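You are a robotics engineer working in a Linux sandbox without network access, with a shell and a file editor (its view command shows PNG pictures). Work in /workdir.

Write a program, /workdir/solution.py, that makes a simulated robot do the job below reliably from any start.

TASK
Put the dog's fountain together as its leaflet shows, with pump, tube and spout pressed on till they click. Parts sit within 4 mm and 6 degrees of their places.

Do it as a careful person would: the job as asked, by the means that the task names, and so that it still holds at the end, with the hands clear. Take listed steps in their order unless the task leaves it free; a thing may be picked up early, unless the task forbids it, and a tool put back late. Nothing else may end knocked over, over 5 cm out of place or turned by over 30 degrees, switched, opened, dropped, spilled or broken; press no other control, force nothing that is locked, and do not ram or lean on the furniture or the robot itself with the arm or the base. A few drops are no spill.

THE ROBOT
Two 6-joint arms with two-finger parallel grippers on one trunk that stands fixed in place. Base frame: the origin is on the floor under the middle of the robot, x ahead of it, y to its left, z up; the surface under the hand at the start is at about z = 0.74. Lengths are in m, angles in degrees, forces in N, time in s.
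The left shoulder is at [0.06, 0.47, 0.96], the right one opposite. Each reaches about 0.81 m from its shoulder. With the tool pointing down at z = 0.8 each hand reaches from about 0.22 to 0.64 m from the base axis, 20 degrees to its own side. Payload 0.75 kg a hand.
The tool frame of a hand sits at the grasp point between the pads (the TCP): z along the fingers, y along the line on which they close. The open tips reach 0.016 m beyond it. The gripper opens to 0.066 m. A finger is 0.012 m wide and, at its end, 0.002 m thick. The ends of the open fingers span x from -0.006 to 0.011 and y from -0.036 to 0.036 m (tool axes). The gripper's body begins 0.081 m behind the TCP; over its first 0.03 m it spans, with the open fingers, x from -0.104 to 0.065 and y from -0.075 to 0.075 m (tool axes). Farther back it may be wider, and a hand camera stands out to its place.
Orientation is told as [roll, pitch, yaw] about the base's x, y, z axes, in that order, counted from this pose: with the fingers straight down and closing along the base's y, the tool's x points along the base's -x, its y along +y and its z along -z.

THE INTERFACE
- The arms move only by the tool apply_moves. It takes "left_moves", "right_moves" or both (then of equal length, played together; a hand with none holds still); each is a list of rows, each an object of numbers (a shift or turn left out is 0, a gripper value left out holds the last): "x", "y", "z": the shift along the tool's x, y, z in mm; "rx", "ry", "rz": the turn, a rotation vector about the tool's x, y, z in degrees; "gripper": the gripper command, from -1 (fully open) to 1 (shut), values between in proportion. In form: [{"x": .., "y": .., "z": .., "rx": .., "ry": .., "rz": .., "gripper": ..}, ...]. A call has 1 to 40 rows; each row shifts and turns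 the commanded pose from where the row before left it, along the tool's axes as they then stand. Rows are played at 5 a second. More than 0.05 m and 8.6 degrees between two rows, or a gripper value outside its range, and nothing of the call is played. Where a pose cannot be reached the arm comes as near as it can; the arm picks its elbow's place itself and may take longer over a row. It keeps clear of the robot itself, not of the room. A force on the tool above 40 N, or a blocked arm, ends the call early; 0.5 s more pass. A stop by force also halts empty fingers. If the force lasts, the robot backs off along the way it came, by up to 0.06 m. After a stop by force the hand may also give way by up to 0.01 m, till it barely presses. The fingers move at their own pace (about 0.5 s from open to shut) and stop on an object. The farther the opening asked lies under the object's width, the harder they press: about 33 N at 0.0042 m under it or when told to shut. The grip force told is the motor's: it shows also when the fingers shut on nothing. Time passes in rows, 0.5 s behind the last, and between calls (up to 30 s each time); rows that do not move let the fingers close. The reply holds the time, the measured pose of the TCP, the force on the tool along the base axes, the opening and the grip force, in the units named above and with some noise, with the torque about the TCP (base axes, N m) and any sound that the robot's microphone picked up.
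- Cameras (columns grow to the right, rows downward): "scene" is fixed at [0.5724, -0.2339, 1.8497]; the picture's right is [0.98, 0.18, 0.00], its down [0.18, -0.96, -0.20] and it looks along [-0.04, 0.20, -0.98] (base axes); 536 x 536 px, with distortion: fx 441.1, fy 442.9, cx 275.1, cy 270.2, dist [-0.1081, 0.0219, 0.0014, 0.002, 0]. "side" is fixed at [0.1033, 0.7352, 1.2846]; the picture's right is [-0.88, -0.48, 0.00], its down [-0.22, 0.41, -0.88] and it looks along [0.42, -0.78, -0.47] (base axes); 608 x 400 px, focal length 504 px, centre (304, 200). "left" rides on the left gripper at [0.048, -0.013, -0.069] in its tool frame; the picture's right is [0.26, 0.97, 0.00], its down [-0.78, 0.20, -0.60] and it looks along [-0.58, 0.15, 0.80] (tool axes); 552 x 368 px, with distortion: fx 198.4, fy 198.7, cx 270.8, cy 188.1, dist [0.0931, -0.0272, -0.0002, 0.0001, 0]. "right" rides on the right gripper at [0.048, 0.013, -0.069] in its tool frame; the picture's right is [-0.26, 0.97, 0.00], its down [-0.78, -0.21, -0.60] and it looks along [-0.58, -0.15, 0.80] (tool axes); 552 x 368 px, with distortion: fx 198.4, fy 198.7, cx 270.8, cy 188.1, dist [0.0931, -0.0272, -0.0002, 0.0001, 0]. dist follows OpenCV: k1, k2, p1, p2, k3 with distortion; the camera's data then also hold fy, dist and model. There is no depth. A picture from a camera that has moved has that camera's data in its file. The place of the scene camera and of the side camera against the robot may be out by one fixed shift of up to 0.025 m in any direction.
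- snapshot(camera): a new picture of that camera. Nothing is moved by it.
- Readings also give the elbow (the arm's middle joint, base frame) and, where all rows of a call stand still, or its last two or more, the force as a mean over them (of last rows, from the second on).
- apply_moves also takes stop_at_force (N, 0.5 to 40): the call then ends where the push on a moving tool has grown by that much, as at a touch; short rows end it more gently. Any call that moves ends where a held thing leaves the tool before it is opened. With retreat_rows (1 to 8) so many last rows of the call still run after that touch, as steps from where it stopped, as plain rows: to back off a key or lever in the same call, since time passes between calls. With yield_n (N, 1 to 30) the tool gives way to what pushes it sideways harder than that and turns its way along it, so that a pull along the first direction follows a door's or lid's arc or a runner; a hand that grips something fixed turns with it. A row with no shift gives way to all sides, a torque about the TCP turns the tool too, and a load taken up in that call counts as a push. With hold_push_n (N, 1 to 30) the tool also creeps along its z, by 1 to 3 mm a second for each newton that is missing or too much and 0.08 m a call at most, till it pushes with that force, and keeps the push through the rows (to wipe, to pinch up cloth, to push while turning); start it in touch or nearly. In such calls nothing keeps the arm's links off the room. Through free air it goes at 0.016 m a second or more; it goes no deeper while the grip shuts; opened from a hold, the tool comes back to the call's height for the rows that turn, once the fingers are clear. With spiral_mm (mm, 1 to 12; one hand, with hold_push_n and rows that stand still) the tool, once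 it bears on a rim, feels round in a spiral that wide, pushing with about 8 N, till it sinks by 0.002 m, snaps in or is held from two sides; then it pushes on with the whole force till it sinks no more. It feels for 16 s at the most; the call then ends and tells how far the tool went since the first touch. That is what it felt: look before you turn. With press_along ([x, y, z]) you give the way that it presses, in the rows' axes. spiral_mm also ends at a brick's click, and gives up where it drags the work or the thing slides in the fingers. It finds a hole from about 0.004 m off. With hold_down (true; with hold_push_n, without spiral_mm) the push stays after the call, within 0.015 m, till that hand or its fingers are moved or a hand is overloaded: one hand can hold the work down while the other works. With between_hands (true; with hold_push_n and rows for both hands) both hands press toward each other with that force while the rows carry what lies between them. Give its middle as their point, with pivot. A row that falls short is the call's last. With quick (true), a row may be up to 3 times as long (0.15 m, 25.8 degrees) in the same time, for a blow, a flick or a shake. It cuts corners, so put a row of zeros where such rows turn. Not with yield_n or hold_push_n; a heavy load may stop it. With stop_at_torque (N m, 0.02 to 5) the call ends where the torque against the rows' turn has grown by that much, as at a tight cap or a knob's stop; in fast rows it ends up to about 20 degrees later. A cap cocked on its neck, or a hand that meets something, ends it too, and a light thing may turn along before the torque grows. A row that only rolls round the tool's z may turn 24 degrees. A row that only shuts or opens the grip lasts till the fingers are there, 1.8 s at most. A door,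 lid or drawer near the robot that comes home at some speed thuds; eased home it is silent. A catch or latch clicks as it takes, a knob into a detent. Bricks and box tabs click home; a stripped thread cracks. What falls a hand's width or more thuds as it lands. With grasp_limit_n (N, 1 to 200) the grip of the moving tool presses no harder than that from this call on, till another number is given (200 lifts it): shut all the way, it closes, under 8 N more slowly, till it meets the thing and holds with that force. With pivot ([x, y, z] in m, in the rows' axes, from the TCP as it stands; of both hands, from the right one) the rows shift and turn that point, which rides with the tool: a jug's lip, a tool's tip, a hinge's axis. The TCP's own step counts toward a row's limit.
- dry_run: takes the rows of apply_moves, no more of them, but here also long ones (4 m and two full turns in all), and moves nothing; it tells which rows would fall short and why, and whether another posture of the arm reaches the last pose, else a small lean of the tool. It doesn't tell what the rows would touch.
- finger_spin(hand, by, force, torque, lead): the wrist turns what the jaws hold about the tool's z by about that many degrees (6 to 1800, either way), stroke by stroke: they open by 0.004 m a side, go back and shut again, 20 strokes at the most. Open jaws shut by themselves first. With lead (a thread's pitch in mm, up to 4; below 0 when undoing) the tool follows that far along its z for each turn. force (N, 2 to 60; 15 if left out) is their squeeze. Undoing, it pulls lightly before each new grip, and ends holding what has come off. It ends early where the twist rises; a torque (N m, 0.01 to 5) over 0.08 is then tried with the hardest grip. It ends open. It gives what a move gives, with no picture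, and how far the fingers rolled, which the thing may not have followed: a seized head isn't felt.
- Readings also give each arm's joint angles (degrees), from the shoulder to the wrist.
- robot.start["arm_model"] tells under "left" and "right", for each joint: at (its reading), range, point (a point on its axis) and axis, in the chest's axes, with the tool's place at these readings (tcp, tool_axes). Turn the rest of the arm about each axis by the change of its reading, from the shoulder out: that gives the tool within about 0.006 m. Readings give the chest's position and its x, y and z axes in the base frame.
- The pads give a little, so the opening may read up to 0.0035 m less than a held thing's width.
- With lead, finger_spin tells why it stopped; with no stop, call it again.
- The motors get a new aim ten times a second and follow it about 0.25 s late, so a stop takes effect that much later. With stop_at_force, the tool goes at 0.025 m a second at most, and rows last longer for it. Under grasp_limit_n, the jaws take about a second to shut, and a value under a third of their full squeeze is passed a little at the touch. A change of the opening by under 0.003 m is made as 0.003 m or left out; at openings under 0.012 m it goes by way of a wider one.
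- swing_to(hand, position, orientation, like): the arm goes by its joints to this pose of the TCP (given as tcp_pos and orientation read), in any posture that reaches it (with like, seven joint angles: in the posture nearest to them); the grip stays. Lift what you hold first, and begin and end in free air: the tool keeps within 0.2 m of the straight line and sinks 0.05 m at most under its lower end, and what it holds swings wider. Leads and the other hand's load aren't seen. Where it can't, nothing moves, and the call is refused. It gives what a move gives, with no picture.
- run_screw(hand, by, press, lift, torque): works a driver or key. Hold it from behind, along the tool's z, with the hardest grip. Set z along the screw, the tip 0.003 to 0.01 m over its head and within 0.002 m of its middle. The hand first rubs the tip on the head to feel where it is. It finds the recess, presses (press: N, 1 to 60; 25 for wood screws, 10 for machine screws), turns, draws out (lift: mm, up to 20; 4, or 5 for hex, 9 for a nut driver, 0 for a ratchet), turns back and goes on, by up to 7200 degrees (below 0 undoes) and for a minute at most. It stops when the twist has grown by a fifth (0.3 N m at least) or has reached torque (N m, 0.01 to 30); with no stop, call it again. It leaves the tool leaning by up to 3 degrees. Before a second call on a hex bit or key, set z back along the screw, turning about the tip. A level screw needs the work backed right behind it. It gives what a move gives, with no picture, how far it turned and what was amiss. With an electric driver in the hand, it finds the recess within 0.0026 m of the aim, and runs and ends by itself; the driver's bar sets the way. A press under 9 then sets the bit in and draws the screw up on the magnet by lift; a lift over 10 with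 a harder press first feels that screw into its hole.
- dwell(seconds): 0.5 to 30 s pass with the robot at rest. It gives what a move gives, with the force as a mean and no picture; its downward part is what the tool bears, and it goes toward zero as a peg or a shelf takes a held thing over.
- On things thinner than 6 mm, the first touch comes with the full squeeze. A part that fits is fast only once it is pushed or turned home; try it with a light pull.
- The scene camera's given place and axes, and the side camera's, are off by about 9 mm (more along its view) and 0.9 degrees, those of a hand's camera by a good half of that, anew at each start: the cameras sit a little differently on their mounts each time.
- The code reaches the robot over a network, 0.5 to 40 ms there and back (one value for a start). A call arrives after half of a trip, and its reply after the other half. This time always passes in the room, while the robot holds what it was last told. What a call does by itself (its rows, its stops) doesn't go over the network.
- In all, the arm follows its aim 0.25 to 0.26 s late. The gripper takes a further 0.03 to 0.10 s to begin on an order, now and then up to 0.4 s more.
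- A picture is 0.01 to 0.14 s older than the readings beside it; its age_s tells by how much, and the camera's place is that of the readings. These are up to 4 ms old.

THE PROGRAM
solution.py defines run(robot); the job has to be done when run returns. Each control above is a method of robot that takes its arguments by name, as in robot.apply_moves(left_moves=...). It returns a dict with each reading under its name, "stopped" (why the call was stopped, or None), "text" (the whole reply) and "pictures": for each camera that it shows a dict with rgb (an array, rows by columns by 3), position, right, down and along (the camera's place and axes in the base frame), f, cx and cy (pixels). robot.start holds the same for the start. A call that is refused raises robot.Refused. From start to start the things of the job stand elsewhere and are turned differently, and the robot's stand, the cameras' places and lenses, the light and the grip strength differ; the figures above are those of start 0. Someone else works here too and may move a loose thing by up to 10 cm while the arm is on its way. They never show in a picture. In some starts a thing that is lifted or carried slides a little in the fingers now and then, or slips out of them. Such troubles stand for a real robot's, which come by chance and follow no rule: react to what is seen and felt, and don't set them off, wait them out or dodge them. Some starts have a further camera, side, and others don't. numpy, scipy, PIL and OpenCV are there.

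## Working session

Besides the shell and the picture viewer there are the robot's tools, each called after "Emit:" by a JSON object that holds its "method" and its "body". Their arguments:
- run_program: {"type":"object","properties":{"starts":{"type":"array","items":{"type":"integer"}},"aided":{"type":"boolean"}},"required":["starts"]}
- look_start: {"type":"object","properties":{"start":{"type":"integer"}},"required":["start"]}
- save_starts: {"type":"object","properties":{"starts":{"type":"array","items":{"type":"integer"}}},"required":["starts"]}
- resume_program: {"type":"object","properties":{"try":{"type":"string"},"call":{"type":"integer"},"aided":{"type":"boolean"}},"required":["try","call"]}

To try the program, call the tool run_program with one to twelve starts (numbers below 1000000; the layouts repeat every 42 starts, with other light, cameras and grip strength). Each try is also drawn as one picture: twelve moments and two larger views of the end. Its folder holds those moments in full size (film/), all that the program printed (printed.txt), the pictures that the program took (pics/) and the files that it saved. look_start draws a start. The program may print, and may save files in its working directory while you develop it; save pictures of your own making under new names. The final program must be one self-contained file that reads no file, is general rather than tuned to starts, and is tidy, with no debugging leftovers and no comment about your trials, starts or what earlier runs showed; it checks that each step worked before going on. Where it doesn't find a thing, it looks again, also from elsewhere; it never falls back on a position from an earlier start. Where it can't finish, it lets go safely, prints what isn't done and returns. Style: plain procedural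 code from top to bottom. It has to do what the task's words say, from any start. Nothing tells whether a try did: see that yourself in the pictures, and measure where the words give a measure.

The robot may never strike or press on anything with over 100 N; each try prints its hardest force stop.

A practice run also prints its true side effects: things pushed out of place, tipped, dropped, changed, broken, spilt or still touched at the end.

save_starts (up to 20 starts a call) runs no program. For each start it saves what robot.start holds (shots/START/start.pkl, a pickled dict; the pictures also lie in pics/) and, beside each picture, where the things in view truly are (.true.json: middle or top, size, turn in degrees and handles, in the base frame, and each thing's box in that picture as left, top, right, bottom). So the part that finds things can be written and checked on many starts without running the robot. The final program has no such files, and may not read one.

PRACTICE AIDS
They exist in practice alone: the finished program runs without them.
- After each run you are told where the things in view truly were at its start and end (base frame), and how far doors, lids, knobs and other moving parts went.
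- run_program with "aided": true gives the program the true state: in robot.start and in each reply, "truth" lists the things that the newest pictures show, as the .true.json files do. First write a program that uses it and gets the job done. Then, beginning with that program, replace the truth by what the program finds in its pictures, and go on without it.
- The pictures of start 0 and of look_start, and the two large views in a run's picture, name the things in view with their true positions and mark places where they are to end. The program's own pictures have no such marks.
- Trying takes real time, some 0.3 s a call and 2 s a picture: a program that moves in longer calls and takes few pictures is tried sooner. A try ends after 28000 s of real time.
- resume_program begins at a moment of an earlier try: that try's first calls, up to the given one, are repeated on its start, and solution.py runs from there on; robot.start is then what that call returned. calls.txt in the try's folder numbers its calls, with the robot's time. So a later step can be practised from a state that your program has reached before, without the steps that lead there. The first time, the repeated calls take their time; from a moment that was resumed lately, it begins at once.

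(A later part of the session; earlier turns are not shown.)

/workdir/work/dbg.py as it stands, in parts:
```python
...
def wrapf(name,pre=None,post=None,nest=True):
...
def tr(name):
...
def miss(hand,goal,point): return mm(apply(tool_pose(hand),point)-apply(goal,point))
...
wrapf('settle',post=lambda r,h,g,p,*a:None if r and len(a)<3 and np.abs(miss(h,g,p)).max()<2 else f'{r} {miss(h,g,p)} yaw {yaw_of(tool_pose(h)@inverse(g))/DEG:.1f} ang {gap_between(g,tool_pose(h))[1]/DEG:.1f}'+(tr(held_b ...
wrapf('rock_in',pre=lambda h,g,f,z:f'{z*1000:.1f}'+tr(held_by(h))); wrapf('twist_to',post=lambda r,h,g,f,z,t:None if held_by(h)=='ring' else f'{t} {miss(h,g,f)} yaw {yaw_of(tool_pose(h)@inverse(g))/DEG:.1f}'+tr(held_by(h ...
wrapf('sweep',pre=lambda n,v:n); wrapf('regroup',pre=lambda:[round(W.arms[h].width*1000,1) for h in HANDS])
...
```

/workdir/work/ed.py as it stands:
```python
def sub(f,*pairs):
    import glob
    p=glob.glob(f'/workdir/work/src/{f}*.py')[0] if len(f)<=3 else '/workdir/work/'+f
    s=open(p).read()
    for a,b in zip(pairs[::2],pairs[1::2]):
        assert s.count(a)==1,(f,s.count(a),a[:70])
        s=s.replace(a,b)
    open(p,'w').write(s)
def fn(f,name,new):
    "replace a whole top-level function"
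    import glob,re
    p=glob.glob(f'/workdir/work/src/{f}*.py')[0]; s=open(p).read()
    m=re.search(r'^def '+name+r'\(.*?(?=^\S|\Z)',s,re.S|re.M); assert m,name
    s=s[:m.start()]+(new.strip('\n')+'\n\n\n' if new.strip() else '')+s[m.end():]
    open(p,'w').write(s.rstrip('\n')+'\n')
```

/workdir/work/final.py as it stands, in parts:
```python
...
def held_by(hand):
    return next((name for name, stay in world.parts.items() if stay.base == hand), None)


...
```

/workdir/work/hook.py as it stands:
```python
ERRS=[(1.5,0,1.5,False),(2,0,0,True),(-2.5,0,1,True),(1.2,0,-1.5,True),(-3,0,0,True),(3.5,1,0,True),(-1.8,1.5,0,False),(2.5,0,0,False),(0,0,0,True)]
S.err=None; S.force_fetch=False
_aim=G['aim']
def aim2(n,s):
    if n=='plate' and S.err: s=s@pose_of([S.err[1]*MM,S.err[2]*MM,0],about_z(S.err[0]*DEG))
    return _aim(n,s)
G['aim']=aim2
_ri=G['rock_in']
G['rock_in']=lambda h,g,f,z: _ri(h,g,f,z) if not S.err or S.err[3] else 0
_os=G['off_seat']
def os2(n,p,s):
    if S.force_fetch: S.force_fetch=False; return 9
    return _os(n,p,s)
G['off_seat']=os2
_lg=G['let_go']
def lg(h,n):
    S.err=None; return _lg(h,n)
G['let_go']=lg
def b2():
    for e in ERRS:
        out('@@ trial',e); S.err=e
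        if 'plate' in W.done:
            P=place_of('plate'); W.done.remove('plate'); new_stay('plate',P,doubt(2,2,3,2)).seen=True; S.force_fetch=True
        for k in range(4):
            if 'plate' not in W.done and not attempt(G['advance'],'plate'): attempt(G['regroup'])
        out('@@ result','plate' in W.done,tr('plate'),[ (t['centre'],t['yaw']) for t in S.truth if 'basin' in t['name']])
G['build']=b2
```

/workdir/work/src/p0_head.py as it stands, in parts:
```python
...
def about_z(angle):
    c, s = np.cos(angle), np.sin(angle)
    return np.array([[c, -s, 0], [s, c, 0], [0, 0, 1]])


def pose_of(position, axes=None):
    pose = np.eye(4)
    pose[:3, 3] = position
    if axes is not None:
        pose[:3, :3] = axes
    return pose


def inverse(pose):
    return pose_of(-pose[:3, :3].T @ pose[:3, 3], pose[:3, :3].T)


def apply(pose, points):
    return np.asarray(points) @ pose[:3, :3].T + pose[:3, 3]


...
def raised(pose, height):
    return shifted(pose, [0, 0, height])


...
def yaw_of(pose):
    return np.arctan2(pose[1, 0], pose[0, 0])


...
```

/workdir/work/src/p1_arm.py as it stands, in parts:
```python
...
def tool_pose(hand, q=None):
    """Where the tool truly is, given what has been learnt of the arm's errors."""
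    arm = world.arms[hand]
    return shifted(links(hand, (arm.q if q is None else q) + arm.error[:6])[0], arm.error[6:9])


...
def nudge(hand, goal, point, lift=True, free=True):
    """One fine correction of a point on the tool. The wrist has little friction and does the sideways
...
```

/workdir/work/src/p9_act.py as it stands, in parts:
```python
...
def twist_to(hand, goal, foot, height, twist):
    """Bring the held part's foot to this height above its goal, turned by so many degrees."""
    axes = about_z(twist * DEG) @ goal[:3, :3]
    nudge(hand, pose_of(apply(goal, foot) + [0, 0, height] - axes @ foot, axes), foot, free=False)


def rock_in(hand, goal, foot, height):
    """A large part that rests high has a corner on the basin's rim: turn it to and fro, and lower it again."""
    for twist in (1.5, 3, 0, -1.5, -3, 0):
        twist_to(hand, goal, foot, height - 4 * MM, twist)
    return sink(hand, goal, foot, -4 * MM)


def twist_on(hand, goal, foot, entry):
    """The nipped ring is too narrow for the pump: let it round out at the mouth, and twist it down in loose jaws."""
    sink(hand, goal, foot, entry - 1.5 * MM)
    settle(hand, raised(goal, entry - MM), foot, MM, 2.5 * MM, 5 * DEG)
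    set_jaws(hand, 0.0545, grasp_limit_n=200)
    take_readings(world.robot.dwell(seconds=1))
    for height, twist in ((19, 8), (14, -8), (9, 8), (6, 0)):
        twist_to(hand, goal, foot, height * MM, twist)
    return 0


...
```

```bash
cd /workdir/work; rm hook.py; cat > e.py <<'E'
from ed import *
fn('p9','twist_to','''
def twisted(goal, foot, degrees):
    """The tool's pose that turns the held part about its upright axis."""
    return pose_of(apply(goal, foot), about_z(degrees * DEG) @ goal[:3, :3]) @ pose_of(-foot)
''')
fn('p9','rock_in','''
def rock_in(hand, goal, foot, height):
    """A large part that rests high has a corner on the basin's rim: turn it to and fro till it drops, and lower it."""
    for twist in (1.5, 3, 0, -1.5, -3, 0):
        nudge(hand, raised(twisted(goal, foot, twist), height - 4 * MM), foot, free=False)
        if height_over(hand, goal, foot) < height - 2 * MM:
            break
    return sink(hand, twisted(goal, foot, twist), foot, -4 * MM)
''')
sub('p9','''        twist_to(hand, goal, foot, height * MM, twist)
''','''        nudge(hand, raised(twisted(goal, foot, twist), height * MM), foot, free=False)
''')
fn('p1','sink','''
def height_over(hand, goal, point):
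    return (apply(tool_pose(hand), point) - apply(goal, point))[2]


def sink(hand, goal, point, floor):
    """Go down over the goal in short steps, to the height `floor` above it or till something bears the hand.
    Returns the height at which it came to rest."""
    stalls = 0
    while (before := height_over(hand, goal, point)) > floor + 1.5 * MM and stalls < (3 if before > 2 * MM else 1):
        step = min(before - floor, 7 * MM) if stalls == 0 else (3 + 3.5 * stalls) * MM
        nudge(hand, raised(goal, before - step), point, free=False)
        stalls = 0 if before - height_over(hand, goal, point) > min(step / 3, 1.5 * MM) else stalls + 1
    return before
''')
sub('dbg.py',"; wrapf('twist_to',post=lambda r,h,g,f,z,t:None if held_by(h)=='ring' else f'{t} {miss(h,g,f)} yaw {yaw_of(tool_pose(h)@inverse(g))/DEG:.1f}'+tr(held_by(h)))","")
E
python3 e.py; python3 -c "import dbg" ; rm -f log.txt; cat brief.py; cat build.py; cat ../solution.py
```

```text
# brief.py RUN [lines] : one-line-per-event digest of the logs
import sys,glob,re
for f in sorted(glob.glob(f'/workdir/runs/{sys.argv[1]}*/log.txt'),key=lambda s:int(s.split('start')[1].split('/')[0])):
    L=open(f).read().splitlines(); ev=[]; cur=''
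    for l in L:
        if re.search(r'>>|MISSING|settle False|\*\* heard: (?!snap)|Error|Traceback',l) or '!!' in l and 'row 1 ' not in l: ev.append(re.sub(r'\s+',' ',l)[:170])
    seq=' '.join((re.search(r'(shift_basin|set_down|insert) (l|r)\w+ (\w+)?',l) or [0,'','',''])[1][:2]+':'+(re.search(r'(shift_basin|set_down|insert) (l|r)\w+ (\w+)?',l)[3] or '')[:3] for l in L if re.search(r'(shift_basin|set_down|insert) (l|r)',l))
    print('==',f.split('/')[3],L[-1].strip(),'|',seq.replace('in:',''))
    for e in ev[:int(sys.argv[2]) if len(sys.argv)>2 else 8]: print('   ',e)
import glob,sys
parts=[open(f).read().strip('\n') for f in sorted(glob.glob('/workdir/work/src/p*.py'))]
open(sys.argv[1],'w').write('\n\n\n'.join(parts)+'\n')
import sys; sys.path.insert(0,'/workdir/work')
from dbg import run
```

Emit:
{"method": "run_program", "body": {"starts": [200,201,202,203,204,205,206,207,208,209,198,199], "aided": true}}

```text
start 200: the program ran to its end; ended at 783 s after 609 calls; force stops 0; side effects: none; picture: runs/060_start200/film.png
truly, at the start (base frame, m): fountain basin middle [0.628, -0.116, 0.787], turned 79.0 degrees; foam ring middle [0.356, -0.227, 0.761], turned -85.0 degrees; filter tray middle [0.593, 0.222, 0.762], turned -131.0 degrees; carbon filter middle [0.409, 0.218, 0.757], turned -178.0 degrees; carbon filter middle [0.381, 0.073, 0.757], turned -150.0 degrees; drinking plate middle [0.563, -0.425, 0.762], turned -55.0 degrees; water pump middle [0.453, 0.018, 0.77], turned -89.0 degrees; riser tube middle [0.413, -0.207, 0.788], turned -90.0 degrees; spout cap middle [0.329, -0.364, 0.758], turned 153.0 degrees; beige work board middle [0.513, -0.123, 0.749], turned -90.0 degrees
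truly, at the end (base frame, m): fountain basin middle [0.404, -0.026, 0.787], turned 28.0 degrees; foam ring middle [0.405, -0.026, 0.772], turned -129.0 degrees; filter tray middle [0.406, -0.027, 0.808], turned -152.0 degrees; carbon filter middle [0.357, -0.053, 0.807], turned -162.0 degrees; carbon filter middle [0.455, -0.002, 0.807], turned -96.0 degrees; drinking plate middle [0.405, -0.027, 0.83], turned 28.0 degrees; water pump middle [0.404, -0.026, 0.776], turned -124.0 degrees; riser tube middle [0.404, -0.026, 0.824], turned -131.0 degrees; spout cap middle [0.404, -0.026, 0.864], turned -62.0 degrees; folded blue shorts middle [0.462, 0.645, 0.764], turned -89.0 degrees; folded grey shorts middle [0.454, 0.642, 0.748], turned -91.0 degrees
Trouble: the right arm stopped in row 2 (right hand): the held thing left the tool; the commanded pose is now the measured one.
Trouble: the right arm stopped in row 2 (right hand): the held thing left the tool; the commanded pose is now the measured one.
The fountain is put together.

start 201: the program ran to its end; ended at 652 s after 552 calls; force stops 0; side effects: none; picture: runs/060_start201/film.png
truly, at the start (base frame, m): fountain basin middle [0.551, 0.033, 0.787], turned -93.0 degrees; foam ring middle [0.537, -0.172, 0.761], turned -22.0 degrees; filter tray middle [0.575, 0.28, 0.762], turned 17.0 degrees; carbon filter middle [0.395, 0.312, 0.757], turned -46.0 degrees; carbon filter middle [0.394, 0.199, 0.757], turned 25.0 degrees; drinking plate middle [0.557, -0.363, 0.762], turned -162.0 degrees; water pump middle [0.406, 0.076, 0.77], turned -90.0 degrees; riser tube middle [0.407, -0.099, 0.788], turned -90.0 degrees; spout cap middle [0.35, -0.256, 0.763], turned 71.0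 degrees; beige work board middle [0.507, -0.013, 0.749], turned -90.0 degrees
truly, at the end (base frame, m): fountain basin middle [0.423, 0.043, 0.787], turned -70.0 degrees; foam ring middle [0.424, 0.043, 0.772], turned 65.0 degrees; filter tray middle [0.424, 0.042, 0.808], turned -69.0 degrees; carbon filter middle [0.404, 0.094, 0.807], turned -86.0 degrees; carbon filter middle [0.444, -0.011, 0.807], turned 18.0 degrees; drinking plate middle [0.423, 0.044, 0.83], turned -70.0 degrees; water pump middle [0.423, 0.043, 0.776], turned -118.0 degrees; riser tube middle [0.423, 0.043, 0.824], turned -44.0 degrees; spout cap middle [0.423, 0.043, 0.864], turned 101.0 degrees; folded blue shorts middle [0.462, 0.695, 0.764], turned -89.0 degrees; folded grey shorts middle [0.454, 0.692, 0.748], turned -91.0 degrees
The fountain is put together.

start 202: the program ran to its end; ended at 555 s after 458 calls; force stops 0; side effects: none; picture: runs/060_start202/film.png
truly, at the start (base frame, m): fountain basin middle [0.581, -0.176, 0.787], turned -66.0 degrees; foam ring middle [0.362, -0.044, 0.761], turned 163.0 degrees; filter tray middle [0.592, 0.254, 0.762], turned 65.0 degrees; carbon filter middle [0.453, 0.318, 0.757], turned 86.0 degrees; carbon filter middle [0.405, 0.234, 0.757], turned -68.0 degrees; drinking plate middle [0.531, -0.429, 0.762], turned -162.0 degrees; water pump middle [0.422, 0.058, 0.77], turned 7.0 degrees; riser tube middle [0.391, -0.143, 0.788], turned -96.0 degrees; spout cap middle [0.333, -0.186, 0.763], turned -96.0 degrees; beige work board middle [0.5, -0.069, 0.749], turned -96.0 degrees
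truly, at the end (base frame, m): fountain basin middle [0.387, 0.016, 0.787], turned -78.0 degrees; foam ring middle [0.388, 0.015, 0.772], turned 116.0 degrees; filter tray middle [0.389, 0.016, 0.808], turned 103.0 degrees; carbon filter middle [0.377, 0.07, 0.807], turned 46.0 degrees; carbon filter middle [0.402, -0.04, 0.807], turned -85.0 degrees; drinking plate middle [0.387, 0.016, 0.83], turned -78.0 degrees; water pump middle [0.387, 0.016, 0.776], turned 41.0 degrees; riser tube middle [0.387, 0.016, 0.824], turned -127.0 degrees; spout cap middle [0.387, 0.016, 0.864], turned -94.0 degrees; folded blue shorts middle [0.462, 0.645, 0.764], turned -89.0 degrees; folded grey shorts middle [0.454, 0.642, 0.748], turned -91.0 degrees
Trouble: the right arm stopped in row 7 (right hand): the held thing left the tool; the commanded pose is now the measured one.
The fountain is put together.

start 203: the program ran to its end; ended at 696 s after 581 calls; force stops 0; side effects: none; picture: runs/060_start203/film.png
truly, at the start (base frame, m): fountain basin middle [0.579, -0.11, 0.787], turned 174.0 degrees; foam ring middle [0.312, -0.117, 0.761], turned 62.0 degrees; filter tray middle [0.589, 0.269, 0.762], turned 25.0 degrees; carbon filter middle [0.395, 0.327, 0.757], turned 76.0 degrees; carbon filter middle [0.432, 0.098, 0.757], turned 8.0 degrees; drinking plate middle [0.484, -0.409, 0.762], turned -52.0 degrees; water pump middle [0.585, 0.056, 0.77], turned -46.0 degrees; riser tube middle [0.37, -0.145, 0.788], turned -92.0 degrees; spout cap middle [0.347, -0.194, 0.763], turned -80.0 degrees; beige work board middle [0.472, -0.063, 0.749], turned -92.0 degrees
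truly, at the end (base frame, m): fountain basin middle [0.452, -0.023, 0.787], turned -154.0 degrees; foam ring middle [0.452, -0.023, 0.772], turned 111.0 degrees; filter tray middle [0.453, -0.024, 0.808], turned 26.0 degrees; carbon filter middle [0.403, -0.048, 0.807], turned 78.0 degrees; carbon filter middle [0.504, 0.0, 0.807], turned -8.0 degrees; drinking plate middle [0.453, -0.022, 0.83], turned 26.0 degrees; water pump middle [0.452, -0.023, 0.776], turned -38.0 degrees; riser tube middle [0.452, -0.023, 0.824], turned -86.0 degrees; spout cap middle [0.452, -0.023, 0.864], turned -74.0 degrees; folded blue shorts middle [0.462, 0.645, 0.764], turned -89.0 degrees; folded grey shorts middle [0.454, 0.642, 0.748], turned -91.0 degrees
The fountain is put together.

start 204: the program ran to its end; ended at 588 s after 488 calls; force stops 0; side effects: none; picture: runs/060_start204/film.png
truly, at the start (base frame, m): fountain basin middle [0.553, -0.063, 0.787], turned -112.0 degrees; foam ring middle [0.299, -0.068, 0.761], turned 51.0 degrees; filter tray middle [0.544, 0.276, 0.762], turned 53.0 degrees; carbon filter middle [0.327, 0.176, 0.757], turned -105.0 degrees; carbon filter middle [0.317, 0.073, 0.757], turned -99.0 degrees; drinking plate middle [0.537, -0.311, 0.762], turned -168.0 degrees; water pump middle [0.471, 0.117, 0.77], turned 152.0 degrees; riser tube middle [0.337, -0.129, 0.788], turned -92.0 degrees; spout cap middle [0.347, -0.216, 0.763], turned 45.0 degrees; beige work board middle [0.44, -0.047, 0.749], turned -92.0 degrees
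truly, at the end (base frame, m): fountain basin middle [0.402, -0.001, 0.787], turned -123.0 degrees; foam ring middle [0.402, 0.0, 0.772], turned 33.0 degrees; filter tray middle [0.404, -0.002, 0.808], turned 57.0 degrees; carbon filter middle [0.435, 0.045, 0.807], turned -128.0 degrees; carbon filter middle [0.374, -0.05, 0.807], turned -144.0 degrees; drinking plate middle [0.404, -0.001, 0.83], turned -123.0 degrees; water pump middle [0.402, -0.001, 0.776], turned 120.0 degrees; riser tube middle [0.402, -0.001, 0.824], turned -91.0 degrees; spout cap middle [0.402, -0.001, 0.864], turned 63.0 degrees; folded blue shorts middle [0.412, 0.695, 0.764], turned -89.0 degrees; folded grey shorts middle [0.404, 0.692, 0.748], turned -91.0 degrees
The fountain is put together.

start 205: the program ran to its end; ended at 626 s after 517 calls; force stops 0; side effects: none; picture: runs/060_start205/film.png
truly, at the start (base frame, m): fountain basin middle [0.525, 0.013, 0.787], turned 92.0 degrees; foam ring middle [0.321, -0.001, 0.761], turned 117.0 degrees; filter tray middle [0.485, 0.375, 0.762], turned 113.0 degrees; carbon filter middle [0.441, 0.174, 0.757], turned -58.0 degrees; carbon filter middle [0.302, 0.227, 0.757], turned 93.0 degrees; drinking plate middle [0.492, -0.297, 0.762], turned -86.0 degrees; water pump middle [0.366, 0.103, 0.77], turned -151.0 degrees; riser tube middle [0.365, -0.082, 0.788], turned -84.0 degrees; spout cap middle [0.342, -0.164, 0.763], turned 109.0 degrees; beige work board middle [0.456, 0.013, 0.749], turned -84.0 degrees
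truly, at the end (base frame, m): fountain basin middle [0.399, 0.028, 0.787], turned 127.0 degrees; foam ring middle [0.4, 0.029, 0.772], turned 136.0 degrees; filter tray middle [0.4, 0.027, 0.808], turned 127.0 degrees; carbon filter middle [0.366, 0.072, 0.807], turned 179.0 degrees; carbon filter middle [0.434, -0.019, 0.807], turned 71.0 degrees; drinking plate middle [0.4, 0.029, 0.83], turned -54.0 degrees; water pump middle [0.399, 0.028, 0.776], turned -74.0 degrees; riser tube middle [0.399, 0.028, 0.824], turned -55.0 degrees; spout cap middle [0.399, 0.028, 0.864], turned 125.0 degrees; folded blue shorts middle [0.412, 0.695, 0.764], turned -89.0 degrees; folded grey shorts middle [0.404, 0.692, 0.748], turned -91.0 degrees
The fountain is put together.

start 206: the program ran to its end; ended at 553 s after 466 calls; force stops 0; side effects: none; picture: runs/060_start206/film.png
truly, at the start (base frame, m): fountain basin middle [0.481, -0.061, 0.787], turned 86.0 degrees; foam ring middle [0.333, -0.022, 0.761], turned -53.0 degrees; filter tray middle [0.603, 0.193, 0.762], turned 133.0 degrees; carbon filter middle [0.357, 0.387, 0.757], turned -113.0 degrees; carbon filter middle [0.356, 0.226, 0.757], turned 39.0 degrees; drinking plate middle [0.466, -0.331, 0.762], turned -91.0 degrees; water pump middle [0.384, 0.109, 0.77], turned 82.0 degrees; riser tube middle [0.361, -0.09, 0.788], turned -91.0 degrees; spout cap middle [0.347, -0.162, 0.763], turned -114.0 degrees; beige work board middle [0.463, -0.007, 0.749], turned -91.0 degrees
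truly, at the end (base frame, m): fountain basin middle [0.404, 0.02, 0.787], turned 111.0 degrees; foam ring middle [0.405, 0.02, 0.772], turned -65.0 degrees; filter tray middle [0.403, 0.019, 0.808], turned 111.0 degrees; carbon filter middle [0.382, 0.071, 0.807], turned -132.0 degrees; carbon filter middle [0.422, -0.033, 0.807], turned 19.0 degrees; drinking plate middle [0.404, 0.022, 0.83], turned -69.0 degrees; water pump middle [0.404, 0.02, 0.776], turned 155.0 degrees; riser tube middle [0.404, 0.02, 0.824], turned -49.0 degrees; spout cap middle [0.404, 0.02, 0.864], turned -102.0 degrees; folded blue shorts middle [0.462, 0.745, 0.764], turned -89.0 degrees; folded grey shorts middle [0.454, 0.742, 0.748], turned -91.0 degrees
The fountain is put together.

start 207: the program ran to its end; ended at 691 s after 564 calls; force stops 0; side effects: none; picture: runs/060_start207/film.png
truly, at the start (base frame, m): fountain basin middle [0.532, -0.017, 0.787], turned -143.0 degrees; foam ring middle [0.308, -0.004, 0.761], turned 179.0 degrees; filter tray middle [0.586, 0.206, 0.762], turned 172.0 degrees; carbon filter middle [0.351, 0.328, 0.757], turned -166.0 degrees; carbon filter middle [0.354, 0.236, 0.757], turned 11.0 degrees; drinking plate middle [0.526, -0.284, 0.762], turned -117.0 degrees; water pump middle [0.359, 0.122, 0.77], turned 107.0 degrees; riser tube middle [0.361, -0.101, 0.788], turned -91.0 degrees; spout cap middle [0.307, -0.11, 0.763], turned -174.0 degrees; beige work board middle [0.463, -0.017, 0.749], turned -91.0 degrees
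truly, at the end (base frame, m): fountain basin middle [0.445, 0.013, 0.787], turned -115.0 degrees; foam ring middle [0.444, 0.014, 0.772], turned 170.0 degrees; filter tray middle [0.446, 0.012, 0.808], turned 65.0 degrees; carbon filter middle [0.471, 0.063, 0.807], turned 149.0 degrees; carbon filter middle [0.423, -0.039, 0.807], turned -34.0 degrees; drinking plate middle [0.445, 0.014, 0.83], turned -115.0 degrees; water pump middle [0.445, 0.013, 0.776], turned 100.0 degrees; riser tube middle [0.445, 0.013, 0.824], turned -99.0 degrees; spout cap middle [0.445, 0.013, 0.864], turned -177.0 degrees; folded blue shorts middle [0.462, 0.745, 0.764], turned -89.0 degrees; folded grey shorts middle [0.454, 0.742, 0.748], turned -91.0 degrees
Trouble: the left arm stopped in row 6 (left hand): the held thing left the tool; the commanded pose is now the measured one.
The fountain is put together.

start 208: the program ran to its end; ended at 556 s after 455 calls; force stops 0; side effects: none; picture: runs/060_start208/film.png
truly, at the start (base frame, m): fountain basin middle [0.465, -0.041, 0.787], turned -89.0 degrees; foam ring middle [0.313, -0.054, 0.761], turned 1.0 degrees; filter tray middle [0.489, 0.197, 0.762], turned 97.0 degrees; carbon filter middle [0.337, 0.297, 0.757], turned 167.0 degrees; carbon filter middle [0.305, 0.189, 0.757], turned 135.0 degrees; drinking plate middle [0.538, -0.289, 0.762], turned 53.0 degrees; water pump middle [0.339, 0.091, 0.77], turned 129.0 degrees; riser tube middle [0.322, -0.129, 0.788], turned -89.0 degrees; spout cap middle [0.366, -0.248, 0.763], turned 58.0 degrees; beige work board middle [0.42, -0.042, 0.749], turned -89.0 degrees
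truly, at the end (base frame, m): fountain basin middle [0.348, 0.001, 0.787], turned -120.0 degrees; foam ring middle [0.347, 0.001, 0.772], turned -56.0 degrees; filter tray middle [0.349, 0.0, 0.808], turned 61.0 degrees; carbon filter middle [0.322, -0.05, 0.807], turned 128.0 degrees; carbon filter middle [0.376, 0.048, 0.807], turned 66.0 degrees; drinking plate middle [0.349, 0.002, 0.83], turned 61.0 degrees; water pump middle [0.348, 0.001, 0.776], turned 136.0 degrees; riser tube middle [0.348, 0.001, 0.824], turned -129.0 degrees; spout cap middle [0.348, 0.001, 0.864], turned 79.0 degrees; folded blue shorts middle [0.412, 0.695, 0.764], turned -89.0 degrees; folded grey shorts middle [0.404, 0.692, 0.748], turned -91.0 degrees
Trouble: the plate is not where it was.
The fountain is put together.

start 209: the program ran to its end; ended at 657 s after 564 calls; force stops 0; side effects: none; picture: runs/060_start209/film.png
truly, at the start (base frame, m): fountain basin middle [0.554, 0.024, 0.787], turned 118.0 degrees; foam ring middle [0.33, 0.005, 0.761], turned -91.0 degrees; filter tray middle [0.511, 0.295, 0.762], turned -97.0 degrees; carbon filter middle [0.356, 0.333, 0.757], turned -82.0 degrees; carbon filter middle [0.374, 0.197, 0.757], turned 37.0 degrees; drinking plate middle [0.47, -0.268, 0.762], turned -91.0 degrees; water pump middle [0.332, 0.095, 0.77], turned -91.0 degrees; riser tube middle [0.328, -0.08, 0.788], turned -91.0 degrees; spout cap middle [0.351, -0.305, 0.763], turned -69.0 degrees; beige work board middle [0.43, 0.003, 0.749], turned -91.0 degrees
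truly, at the end (base frame, m): fountain basin middle [0.382, 0.027, 0.787], turned 117.0 degrees; foam ring middle [0.382, 0.027, 0.772], turned -129.0 degrees; filter tray middle [0.383, 0.027, 0.808], turned -62.0 degrees; carbon filter middle [0.358, 0.076, 0.807], turned -95.0 degrees; carbon filter middle [0.41, -0.024, 0.807], turned 34.0 degrees; drinking plate middle [0.382, 0.029, 0.83], turned -63.0 degrees; water pump middle [0.382, 0.027, 0.776], turned -113.0 degrees; riser tube middle [0.382, 0.027, 0.824], turned -68.0 degrees; spout cap middle [0.382, 0.027, 0.864], turned -42.0 degrees; folded blue shorts middle [0.412, 0.695, 0.764], turned -89.0 degrees; folded grey shorts middle [0.404, 0.692, 0.748], turned -91.0 degrees
Trouble: the plate is not where it was.
The fountain is put together.

start 198: the program ran to its end; ended at 763 s after 634 calls; force stops 0; side effects: none; picture: runs/060_start198/film.png
truly, at the start (base frame, m): fountain basin middle [0.597, 0.166, 0.787], turned -180.0 degrees; foam ring middle [0.302, 0.022, 0.761], turned 71.0 degrees; filter tray middle [0.584, 0.347, 0.762], turned 171.0 degrees; carbon filter middle [0.537, 0.524, 0.757], turned 33.0 degrees; carbon filter middle [0.364, 0.321, 0.757], turned -13.0 degrees; drinking plate middle [0.601, -0.1, 0.762], turned -106.0 degrees; water pump middle [0.357, 0.252, 0.77], turned -89.0 degrees; riser tube middle [0.361, 0.077, 0.788], turned -89.0 degrees; spout cap middle [0.307, -0.074, 0.763], turned -95.0 degrees; beige work board middle [0.459, 0.164, 0.749], turned -89.0 degrees
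truly, at the end (base frame, m): fountain basin middle [0.548, 0.156, 0.787], turned -177.0 degrees; foam ring middle [0.549, 0.157, 0.772], turned 85.0 degrees; filter tray middle [0.547, 0.156, 0.808], turned -176.0 degrees; carbon filter middle [0.492, 0.152, 0.807], turned 23.0 degrees; carbon filter middle [0.603, 0.16, 0.807], turned -15.0 degrees; drinking plate middle [0.55, 0.156, 0.83], turned 3.0 degrees; water pump middle [0.548, 0.156, 0.776], turned -78.0 degrees; riser tube middle [0.548, 0.156, 0.824], turned -62.0 degrees; spout cap middle [0.548, 0.156, 0.864], turned -65.0 degrees; folded blue shorts middle [0.462, 0.845, 0.764], turned -89.0 degrees; folded grey shorts middle [0.454, 0.842, 0.748], turned -91.0 degrees
Trouble: the left arm stopped in row 3 (left hand): the held thing left the tool; the commanded pose is now the measured one.
Trouble: the plate is not where it was.
The fountain is put together.

start 199: the program ran to its end; ended at 621 s after 501 calls; force stops 0; side effects: none; picture: runs/060_start199/film.png
truly, at the start (base frame, m): fountain basin middle [0.541, -0.056, 0.787], turned 160.0 degrees; foam ring middle [0.323, -0.044, 0.761], turned 147.0 degrees; filter tray middle [0.502, 0.298, 0.762], turned -127.0 degrees; carbon filter middle [0.322, 0.349, 0.757], turned -6.0 degrees; carbon filter middle [0.34, 0.175, 0.757], turned 7.0 degrees; drinking plate middle [0.545, -0.362, 0.762], turned 177.0 degrees; water pump middle [0.421, 0.089, 0.77], turned 20.0 degrees; riser tube middle [0.309, -0.144, 0.788], turned -91.0 degrees; spout cap middle [0.261, -0.336, 0.763], turned 120.0 degrees; beige work board middle [0.41, -0.06, 0.749], turned -91.0 degrees
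truly, at the end (base frame, m): fountain basin middle [0.364, 0.021, 0.787], turned 169.0 degrees; foam ring middle [0.363, 0.02, 0.772], turned 147.0 degrees; filter tray middle [0.365, 0.02, 0.808], turned 169.0 degrees; carbon filter middle [0.309, 0.03, 0.807], turned -45.0 degrees; carbon filter middle [0.42, 0.009, 0.807], turned -3.0 degrees; drinking plate middle [0.365, 0.022, 0.83], turned 169.0 degrees; water pump middle [0.364, 0.021, 0.776], turned -42.0 degrees; riser tube middle [0.364, 0.021, 0.824], turned -106.0 degrees; spout cap middle [0.364, 0.021, 0.864], turned -140.0 degrees; folded blue shorts middle [0.412, 0.695, 0.764], turned -89.0 degrees; folded grey shorts middle [0.404, 0.692, 0.748], turned -91.0 degrees
Trouble: the right arm stopped in row 5 (right hand): the held thing left the tool; the commanded pose is now the measured one.
The fountain is put together.
```

```bash
cd /workdir/work; python3 brief.py 060 6; cd ../runs; grep -h "rock_in" 060_*/log.txt | cut -c1-120; for k in tray plate; do for d in 060_*; do awk -v k="$k" '$0 ~ "insert .* "k{f=1} /advance/{f=0} f' $d/log.txt | grep -E "off\[" | tail -1 | sed -E 's/.*off(\[[^]]*\] t[0-9.]+).*/\1/' ; done | tr '\n' ';'; echo; done
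```

```text
== 060_start198 634 end t=763 real=1128 cpu=59 | sh: pum rin tub tra fir sec se:pla se:pla pla cap
     439 !! stopped in row 3 (left hand): the held thing left the tool; the comman w 0.0 0.0496 t=525.6 T[442. -26. 762.] t0
     439 >> Trouble: the left arm stopped in row 3 (left hand): the held thing left the tool; the commanded pose is now the measured one.
     459 look #72 l MISSING 
     459 >> Trouble: the plate is not where it was.
     634 >> The fountain is put together.
== 060_start199 501 end t=621 real=920 cpu=46 | sh: pum rin tub sh: tra fir sec pla cap
     130 !! stopped in row 2 (right hand): the held thing left the tool; the comma w 0.0659 0.0502 t=182.9 T[327. -39. 776.] t2
     158 look_for_wedge >> wedge 15 T[-0.7 -2.1] z15 t15
     395 !! stopped in row 5 (right hand): the held thing left the tool; the comma w 0.0659 0.0 t=493.7 T[ 544. -363. 762.] t0
     395 >> Trouble: the right arm stopped in row 5 (right hand): the held thing left the tool; the commanded pose is now the measured one.
     501 >> The fountain is put together.
== 060_start200 609 end t=783 real=1146 cpu=103 | sh: pum rin se:rin rin tub sh: tra fir sec pla se:cap cap
     37 look #10 r MISSING ba cap:0.60/14/10[15.8 25.9 8.9]
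     40 look #11 r MISSING ba
     201 !! stopped in row 2 (right hand): the held thing left the tool; the comma w 0.0661 0.0487 t=317.3 T[0. 0.] z34 t1
     201 >> Trouble: the right arm stopped in row 2 (right hand): the held thing left the tool; the commanded pose is now the measured one.
     551 !! stopped in row 2 (right hand): the held thing left the tool; the comma w 0.0655 0.0 t=717.1 T[ 384. -357. 763.] t0
     551 >> Trouble: the right arm stopped in row 2 (right hand): the held thing left the tool; the commanded pose is now the measured one.
== 060_start201 552 end t=652 real=979 cpu=47 | sh: pum se:rin rin tub sh: tra fir sec pla cap
     281 look #45 l MISSING basi:0.86/38/30[-1.5 -1.1 0.4] tr ri se fi T[423. 43. 787.] t0
     552 >> The fountain is put together.
== 060_start202 458 end t=555 real=805 cpu=40 | pum rin tub sh: tra fir sec pla cap
     361 !! stopped in row 7 (right hand): the held thing left the tool; the comma w 0.066 0.0 t=442.4 T[ 527. -425. 762.] t0
     361 ** heard: thud
     361 >> Trouble: the right arm stopped in row 7 (right hand): the held thing left the tool; the commanded pose is now the measured one.
     458 >> The fountain is put together.
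== 060_start203 581 end t=696 real=1004 cpu=52 | sh: se:pum pum rin tub sh: tra fir se:sec sec pla cap
     460 look #72 r MISSING tr ba tu | in[ 0. 0.2 13.1] t0.3 T[55.9 2.8] z50 t0 T[-55.1 5.7] z62 t1
     581 >> The fountain is put together.
== 060_start204 488 end t=588 real=841 cpu=47 | sh: se:pum pum rin tub sh: tra fir sec pla cap
     488 >> The fountain is put together.
== 060_start205 517 end t=626 real=927 cpu=43 | sh: pum rin tub sh: tra fir sec pla cap
     40 look #11 r MISSING pl ba ri pu se
     43 look #12 r MISSING ba ri tr fi
     144 look #29 r MISSING ba ring:0.46/38/17[-3. -4. -6.6] pu | in[ 0.3 0.2 14.2] t0.9 T[-1.7 2.3] z13 t21
     184 look_for_wedge >> wedge 21 T[1.5 3.8] z12 t21
     517 >> The fountain is put together.
== 060_start206 466 end t=553 real=831 cpu=39 | pum rin tub sh: tra fir sec pla cap
     118 !! stopped in row 2 (right hand): the held thing left the tool; the comma w 0.066 0.0505 t=170.7 T[-0.1 1. ] z34 t2
     466 >> The fountain is put together.
== 060_start207 564 end t=691 real=1006 cpu=64 | sh: sh: sh: sh: pum rin tub tra fir sec pla cap
     62 look #14 r MISSING basi:0.80/74/35[ 31.2 -24.7 -0.1] pl ca tu T[491. -16. 787.] t0
     93 look #19 r MISSING basi:0.79/72/35[ 32.1 -21.2 -0.3] pl ca tu T[482. -15. 787.] t0
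     125 look #24 r MISSING basi:0.78/72/31[ 31.7 -16.1 -0.1] pl ca tu T[480. -4. 787.] t0
     246 !! stopped in row 3 (left hand): the held thing left the tool; the comman w 0.0542 0.0353 t=314.8 T[ 0.4 -0.9] z12 t7
     326 !! stopped in row 6 (left hand): the held thing left the tool; the comman w 0.0 0.0341 t=406.2 T[588. 208. 762.] t0
     326 >> Trouble: the left arm stopped in row 6 (left hand): the held thing left the tool; the commanded pose is now the measured one.
== 060_start208 455 end t=556 real=798 cpu=44 | pum rin tub sh: tra fir sec pla cap
     349 look #58 r MISSING 
     349 >> Trouble: the plate is not where it was.
     455 >> The fountain is put together.
== 060_start209 564 end t=657 real=1002 cpu=48 | sh: pum rin tub sh: tra fir sec pla cap
     408 look #63 r MISSING 
     408 >> Trouble: the plate is not where it was.
     564 >> The fountain is put together.
 468     rock_in 7.5 T[ 1.3 -1.8] z75 t0 y6
[-1.5 -0.  44.8] t0.4;[-0.6  0.7 45.8] t0.3;[ 0.5 -1.2 45.1] t0.2;[-1.1 -0.5 45.1] t0.3;[-0.8 -0.8 45.7] t0.3;[ 0.2  1.6 45.2] t0.4;[ 0.1 -0.9 45.5] t0.2;[-1.3  1.  45.9] t0.2;[-0.7 -0.2 46.5] t0.2;[ 0.2 -1.5 45.2] t0.6;[-0.8 -0.4 46.1] t0.1;[-1.1 -0.9 45.3] t0.2;
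[ 0.5 -0.5 68.2] t0.5;[-0.5 -0.4 68.3] t0.5;[ 0.3 -0.8 67.2] t0.3;[ 0.4 -0.4 67.5] t0.1;[ 0.3  0.3 68.4] t0.7;[-0.6 -0.1 68.2] t0.4;[ 0.6 -0.5 68.4] t0.6;[ 0.2 -0.6 68. ] t0.2;[ 0.7 -1.1 68. ] t0.3;[ 0.7  0.  68.1] t0.2;[ 0.5 -0.2 68. ] t0.5;[ 0.9 -0.8 68.2] t0.4;
```

```bash
cd /workdir/work; cp -r src src_060; python3 build.py final.py; diff solution_056.py final.py; python3 -m pyflakes final.py 2>&1 | head; grep -nE "open\(|pickle|truth|import " final.py; awk 'length>140' final.py | wc -l
```

```text
357a358,361
> def height_over(hand, goal, point):
>     return (apply(tool_pose(hand), point) - apply(goal, point))[2]
> 
> 
361,363d364
<     def height():
<         return (apply(tool_pose(hand), point) - apply(goal, point))[2]
< 
365c366
<     while (before := height()) > floor + 1.5 * MM and stalls < (3 if before > 2 * MM else 1):
---
>     while (before := height_over(hand, goal, point)) > floor + 1.5 * MM and stalls < (3 if before > 2 * MM else 1):
368,369c369,370
<         stalls = 0 if before - height() > min(step / 3, 1.5 * MM) else stalls + 1
<     return height()
---
>         stalls = 0 if before - height_over(hand, goal, point) > min(step / 3, 1.5 * MM) else stalls + 1
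>     return before
1565c1566
< WEDGES = np.array([(12, 1.3, 27.5), (17, 2.2, 29.5), (22, 3.7, 30), (29, 6, 30.5),
---
> WEDGES = np.array([(8, 1.1, 24), (12, 1.3, 27.5), (17, 2.2, 29.5), (22, 3.7, 30), (29, 6, 30.5),
1657c1658
<     view, pump = picture(hand), place_of("pump")
---
>     view, pump, seat = picture(hand), place_of("pump"), place_of("basin") @ FITTINGS["ring"].seats[0]
1660,1661c1661,1662
<     fit = best_fit(view, "ring", groups + [[place_of("basin") @ FITTINGS["ring"].seats[0]]], doubt(1, 1.2, 2, 3))
<     if fit and fit.share > 0.55 and tilt_of(pose := camera_pose(view) @ fit.pose) > 8 * DEG:
---
>     fit = best_fit(view, "ring", groups + [[seat]], doubt(1, 1.2, 2, 3))
>     if fit and fit.share > 0.55 and (pose := camera_pose(view) @ fit.pose)[2, 3] > seat[2, 3] + 2.2 * MM:
1938c1939,1956
<     return twist_on(hand, goal, foot, entry) if name == "ring" else sink(hand, goal, foot, -4 * MM)
---
>     if name == "ring":
>         return twist_on(hand, goal, foot, entry)
>     height = sink(hand, goal, foot, -4 * MM)
>     return rock_in(hand, goal, foot, height) if large and height > 1.5 * MM else height
> 
> 
> def twisted(goal, foot, degrees):
>     """The tool's pose that turns the held part about its upright axis."""
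>     return pose_of(apply(goal, foot), about_z(degrees * DEG) @ goal[:3, :3]) @ pose_of(-foot)
> 
> 
> def rock_in(hand, goal, foot, height):
>     """A large part that rests high has a corner on the basin's rim: turn it to and fro till it drops, and lower it."""
>     for twist in (1.5, 3, 0, -1.5, -3, 0):
>         nudge(hand, raised(twisted(goal, foot, twist), height - 4 * MM), foot, free=False)
>         if height_over(hand, goal, foot) < height - 2 * MM:
>             break
>     return sink(hand, twisted(goal, foot, twist), foot, -4 * MM)
1948,1949c1966
<         axes = about_z(twist * DEG) @ goal[:3, :3]
<         nudge(hand, pose_of(apply(goal, foot) + [0, 0, height * MM] - axes @ foot, axes), foot, free=False)
---
>         nudge(hand, raised(twisted(goal, foot, twist), height * MM), foot, free=False)
1985,1986c2002,2004
< def off_seat(pose, seat):
<     """How far a part is beside and above its seat, both given in the basin's frame."""
---
> def off_seat(name, pose, seat):
>     """How far a part is off its seat, both given in the basin's frame, as a share of what is allowed.
>     A large part that is even a little aslant has caught on an edge."""
1988c2006,2007
<     return np.hypot(off[0], off[1]), abs(off[2])
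---
>     slant = (6 if SHAPES[kind_of(name)].round else 1.4) * DEG
>     return max(np.hypot(off[0], off[1]) / (3.4 * MM), abs(off[2]) / (3.4 * MM), tilt_of(pose) / slant)
2005c2024
<         if max(off_seat(stay.pose, seat)) > 3.4 * MM or tilt_of(stay.pose) > 6 * DEG:
---
>         if off_seat(name, stay.pose, seat) > 1:
2072,2074c2091,2092
<         beside, above = off_seat(pose, seat)
<         seated = max(beside, above) < 3 * MM and tilt_of(pose) < 5 * DEG and not FITTINGS[kind_of(name)].clicks
<         if seated or name == "ring" and beside < 0.025:
---
>         seated = off_seat(name, pose, seat) < 0.85 and not FITTINGS[kind_of(name)].clicks
>         if seated or name == "ring" and np.hypot(*middle_of(name, pose)[:2]) < 0.025:
python3.13: No module named pyflakes
9:from itertools import chain, cycle
10:from types import SimpleNamespace
12:import cv2
13:import numpy as np
14:from scipy.linalg import block_diag
0
```

```bash
cd /workdir/runs; f=$(grep -l rock_in 060_*/log.txt); echo $f; awk '/advance plate/{f=1} /advance cap/{f=0} f' $f | cut -c1-190; echo; sed -n '12,48p' 060_start207/log.txt | cut -c1-190; echo; grep -B7 -A12 "look #45 l MISSING" 060_start201/log.txt | cut -c1-190
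```

```text
060_start209/log.txt
 396 advance plate t=475 cpu=36
 403   look #62 r ok  tray:0.82/118/1[-0.2 -0.2  0.4] ba se fi tu | off[-1.1 -1.2 44.9] t0.1 T[-1.8 -1.3] z46 t0 y1
 403   pick_up right plate lean 10 at [ 463.7 -273.5  749.8]
 408     look #63 r MISSING 
 408 >> Trouble: the plate is not where it was.
 408 regroup [65.9, 50.0]
 411 advance plate t=497 cpu=37
 414   find plate scene 0.90 [ 511.  -217.3  750. ] t0 T[ 517. -211.  762.] t0
 417   look #65 r ok  plat:0.91/203/0[ 0. -0. -0.] tr ba T[ 517. -211.  762.] t0
 420   look #66 r ok  tray:0.84/122/0[-0.1 -0.2  0.3] ba pl se fi tu | off[-1.2 -1.2 44.9] t0.1 T[-1.8 -1.3] z46 t0 y1
 420   pick_up right plate lean 10 at [ 511.  -217.4  750. ]
 425     look #67 r ok  plat:0.77/131/0[ 0.1  0.2 -0.3] T[ 517. -211.  762.] t0
 429     look #68 r ok  plat:0.72/100/1[ 0.3  0.2 -0.1] T[ 517. -211.  762.] t0
 437     look #69 r ok  plat:0.58/70/0[ 0.1 -0.1 -0. ] | in[ 0.5 -0.5 21.6] t0.9 T[ 513. -212.  900.] t1
 437   pick_up w=30.3
 437   insert right plate d=0.585
 442     look #70 r ok  plat:0.69/83/0[ 0.  -0.1  0. ] | in[ 0.5 -0.6 21.8] t0.0 T[-0.9 -1.8] z120 t0 y0
 454     settle True [-0.2 -0.5 -0.8] yaw 0.0 ang 0.1 T[-0.5 -0.9] z116 t0 y0
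 464     settle True [ 0.6 -0.3  1.5] yaw 0.1 ang 0.3 T[-0.9 -1.8] z79 t1 y7
 468     sink [0.5 1.3 7.5] F[-11.8 -16.7   5.8]
 468     rock_in 7.5 T[ 1.3 -1.8] z75 t0 y6
 477       sink [0.6 1.3 7.3] F[-4.4 -5.5 10.3]
 480     switch plate 0.63->0.62
 480     look #71 r ok  plat:0.62/77/3[ 0.1  0.1 -0.1] | in[ 0.3 -0.2 21.9] t2.1 T[ 1.8 -0.9] z117 t2 y7
 486     settle True [ 0.4  0.3 -1. ] yaw 0.1 ang 0.2 T[ 1.3 -1.8] z115 t0 y0
 491     settle True [0.1 0.2 1.4] yaw 0.3 ang 0.3 T[ 1.3 -1.8] z81 t0 y0
 494     sink [-0.6  0.7  0.3] F[ -8.1 -14.1   1.4]
 499     look #72 r ok  plat:0.82/135/1[ 0.  0. -0.] tu | off[ 0.9 -0.8 68.2] t0.4 T[ 1.8 -0.9] z68 t0 y0

  44     look #12 r ok  basi:0.79/79/7[-0.3 -0.7  0.3] pl ca tu T[532. -17. 787.] t0
  47     look #13 r ok  basi:0.73/74/1[-0.2 -0.5  0.2] pl ca tu T[532. -17. 787.] t0
  62     look #14 r MISSING  basi:0.80/74/35[ 31.2 -24.7  -0.1] pl ca tu T[491. -16. 787.] t0
  62   shift_basin missed by [8.9 4.2]
  62 advance pump t=98 cpu=13
  66   find basin scene 0.67 [490.7 -11.  750. ] t0 T[491. -16. 787.] t0
  69   look #16 r ok  basi:0.81/132/1[-0.3 -0.2  0.9] pl tr pu se fi T[491. -16. 787.] t0
  69   shift_basin right [489.4 -10.3] -> [439.4  19.7] r30
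  73     look #17 r ok  basi:0.76/75/1[ 0.1 -0.2  0.1] pl ca tu T[491. -16. 787.] t0
  76     look #18 r ok  basi:0.74/74/1[ 0.3 -0.1 -0.7] pl ca tu T[491. -16. 787.] t0
  93     look #19 r MISSING  basi:0.79/72/35[ 32.1 -21.2  -0.3] pl ca tu T[482. -15. 787.] t0
  93   shift_basin missed by [12.2  4.4]
  93 advance pump t=136 cpu=16
  97   find basin scene 0.72 [482.4 -10.6 750. ] t0 T[482. -15. 787.] t0
 100   look #21 r ok  basi:0.80/137/1[-0.3 -0.2  0.9] pl tr pu se fi T[482. -15. 787.] t0
 100   shift_basin right [481.4  -9.4] -> [441.4  20.6] r30
 104     look #22 r ok  basi:0.76/76/0[ 0.1 -0.1 -0. ] pl ca tu T[482. -15. 787.] t0
 108     look #23 r ok  basi:0.72/72/1[ 0.3 -0.2 -0.4] pl ca tu T[482. -15. 787.] t0
 125     look #24 r MISSING  basi:0.78/72/31[ 31.7 -16.1  -0.1] pl ca tu T[480.  -4. 787.] t0
 125   shift_basin missed by [7.1 3.7]
 125 advance pump t=174 cpu=19
 129   find basin scene 0.71 [481.3   0.9 750. ] t0 T[480.  -4. 787.] t0
 132   look #26 l ok  basi:0.81/156/1[-0.2  0.1  0.4] tr pl tu T[480.  -4. 787.] t0
 132   shift_basin left [479.6   2.3] -> [449.6  22.3] r15
 136     look #27 l ok  basi:0.73/84/4[-0.3  0.1  1. ] pl pu ca tu T[480.  -4. 787.] t0
 139     look #28 l ok  basi:0.74/81/2[-0.5  0.   0.7] pl pu ca tu T[480.  -4. 787.] t0
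 153     look #29 l ok  basi:0.75/86/1[-0.3  0.5  1.1] pu ri ca tu T[445.  13. 787.] t0
 153   shift_basin missed by [6.2 0.9]
 153 advance pump t=208 cpu=22
 157   pick_up left pump lean 10 at [357.6 126.7 750.1]
 162     look #31 l ok  ba tr se pump:0.68/56/0[-0.3  0.2  0.6] ri ca T[359. 122. 770.] t0
 167     look #32 l ok  ba se pump:0.61/50/1[-0.4  0.2  0.8] tr ri T[359. 122. 770.] t0
 178     look #33 l ok  pump:0.69/49/0[-0.  -0.   0.1] ba tr se ri ca | in[ 0.8 -0.7 18.5] t1.2 T[362. 118. 878.] t1
 178   pick_up w=38.4
 178   insert left pump d=0.593
 182     look #34 l ok  basi:0.65/64/1[-0.1  0.2  0.3] pump:0.73/52/0[ 0.  -0.1 -0.2] tr pl | in[ 0.8 -0.7 18.4] t1.5 T[ 0.8 -1.8] z61 t2 T[445.  13. 787.] t0
 185     look #35 l ok  ba pump:0.62/44/3[-1.1  1.   1.7] | in[ 0.9 -0.7 19.3] t1.3 T[-1.4 -1.8] z15 t0

 248     sink [ 0.7 -0.5  0.9] F[-3.9  2.6  5.6]
 250       ** heard: snap
 250     press_home True [-0.6  0.6 -0.3] F[-1.8  2.4 13.4] cmd 12
 253 advance tray t=315 cpu=27
 256   shift_basin left [525.6  67.5] -> [385.6  37.5] r0
 261     look #43 l ok  basi:0.84/30/0[-0.4 -0.4 -0.3] tr ri tu T[524.  67. 787.] t0
 264     look #44 l ok  basi:0.78/27/1[-0.3 -0.4 -0.3] tr ri tu T[524.  67. 787.] t0
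 281     look #45 l MISSING  basi:0.86/38/30[-1.5 -1.1  0.4] tr ri se fi T[423.  43. 787.] t0
 281   shift_basin missed by [39.3  3.8]
 281 advance tray t=348 cpu=29
 288   look #47 l ok  basi:0.92/117/14[ 0.  -0.1 -0.4] tr ri pl pu tu ca T[423.  43. 787.] t0
 291   look #48 l ok  basi:0.80/68/0[ 0.1 -0.1 -0.4] ri pu pl tu T[423.  43. 787.] t0
 291   pick_up left tray lean -0 at [576.2 280.1 749.4]
 296     look #49 l ok  tray:0.84/249/1[ 0.5  0.2 -0.4] T[575. 280. 762.] t0
 299     settle True [ 0.8 -0.3  2. ] yaw -0.1 ang 0.3
 301     look #50 l ok  tray:0.80/229/1[ 0.2  0.  -0.5] T[575. 280. 762.] t0
 311     look #51 l ok  tray:0.76/198/0[-0.   0.1 -0.1] | in[ 0.2 -0.1 20.1] t0.1 T[577. 279. 906.] t0
 311   pick_up w=28.8
 311   insert left tray d=0.561
 316     look #52 l ok  tray:0.84/216/0[ 0.1  0.  -0. ] pl | in[ 0.2 -0.2 20. ] t1.0 T[-4.2 -2.7] z111 t1 y1
```

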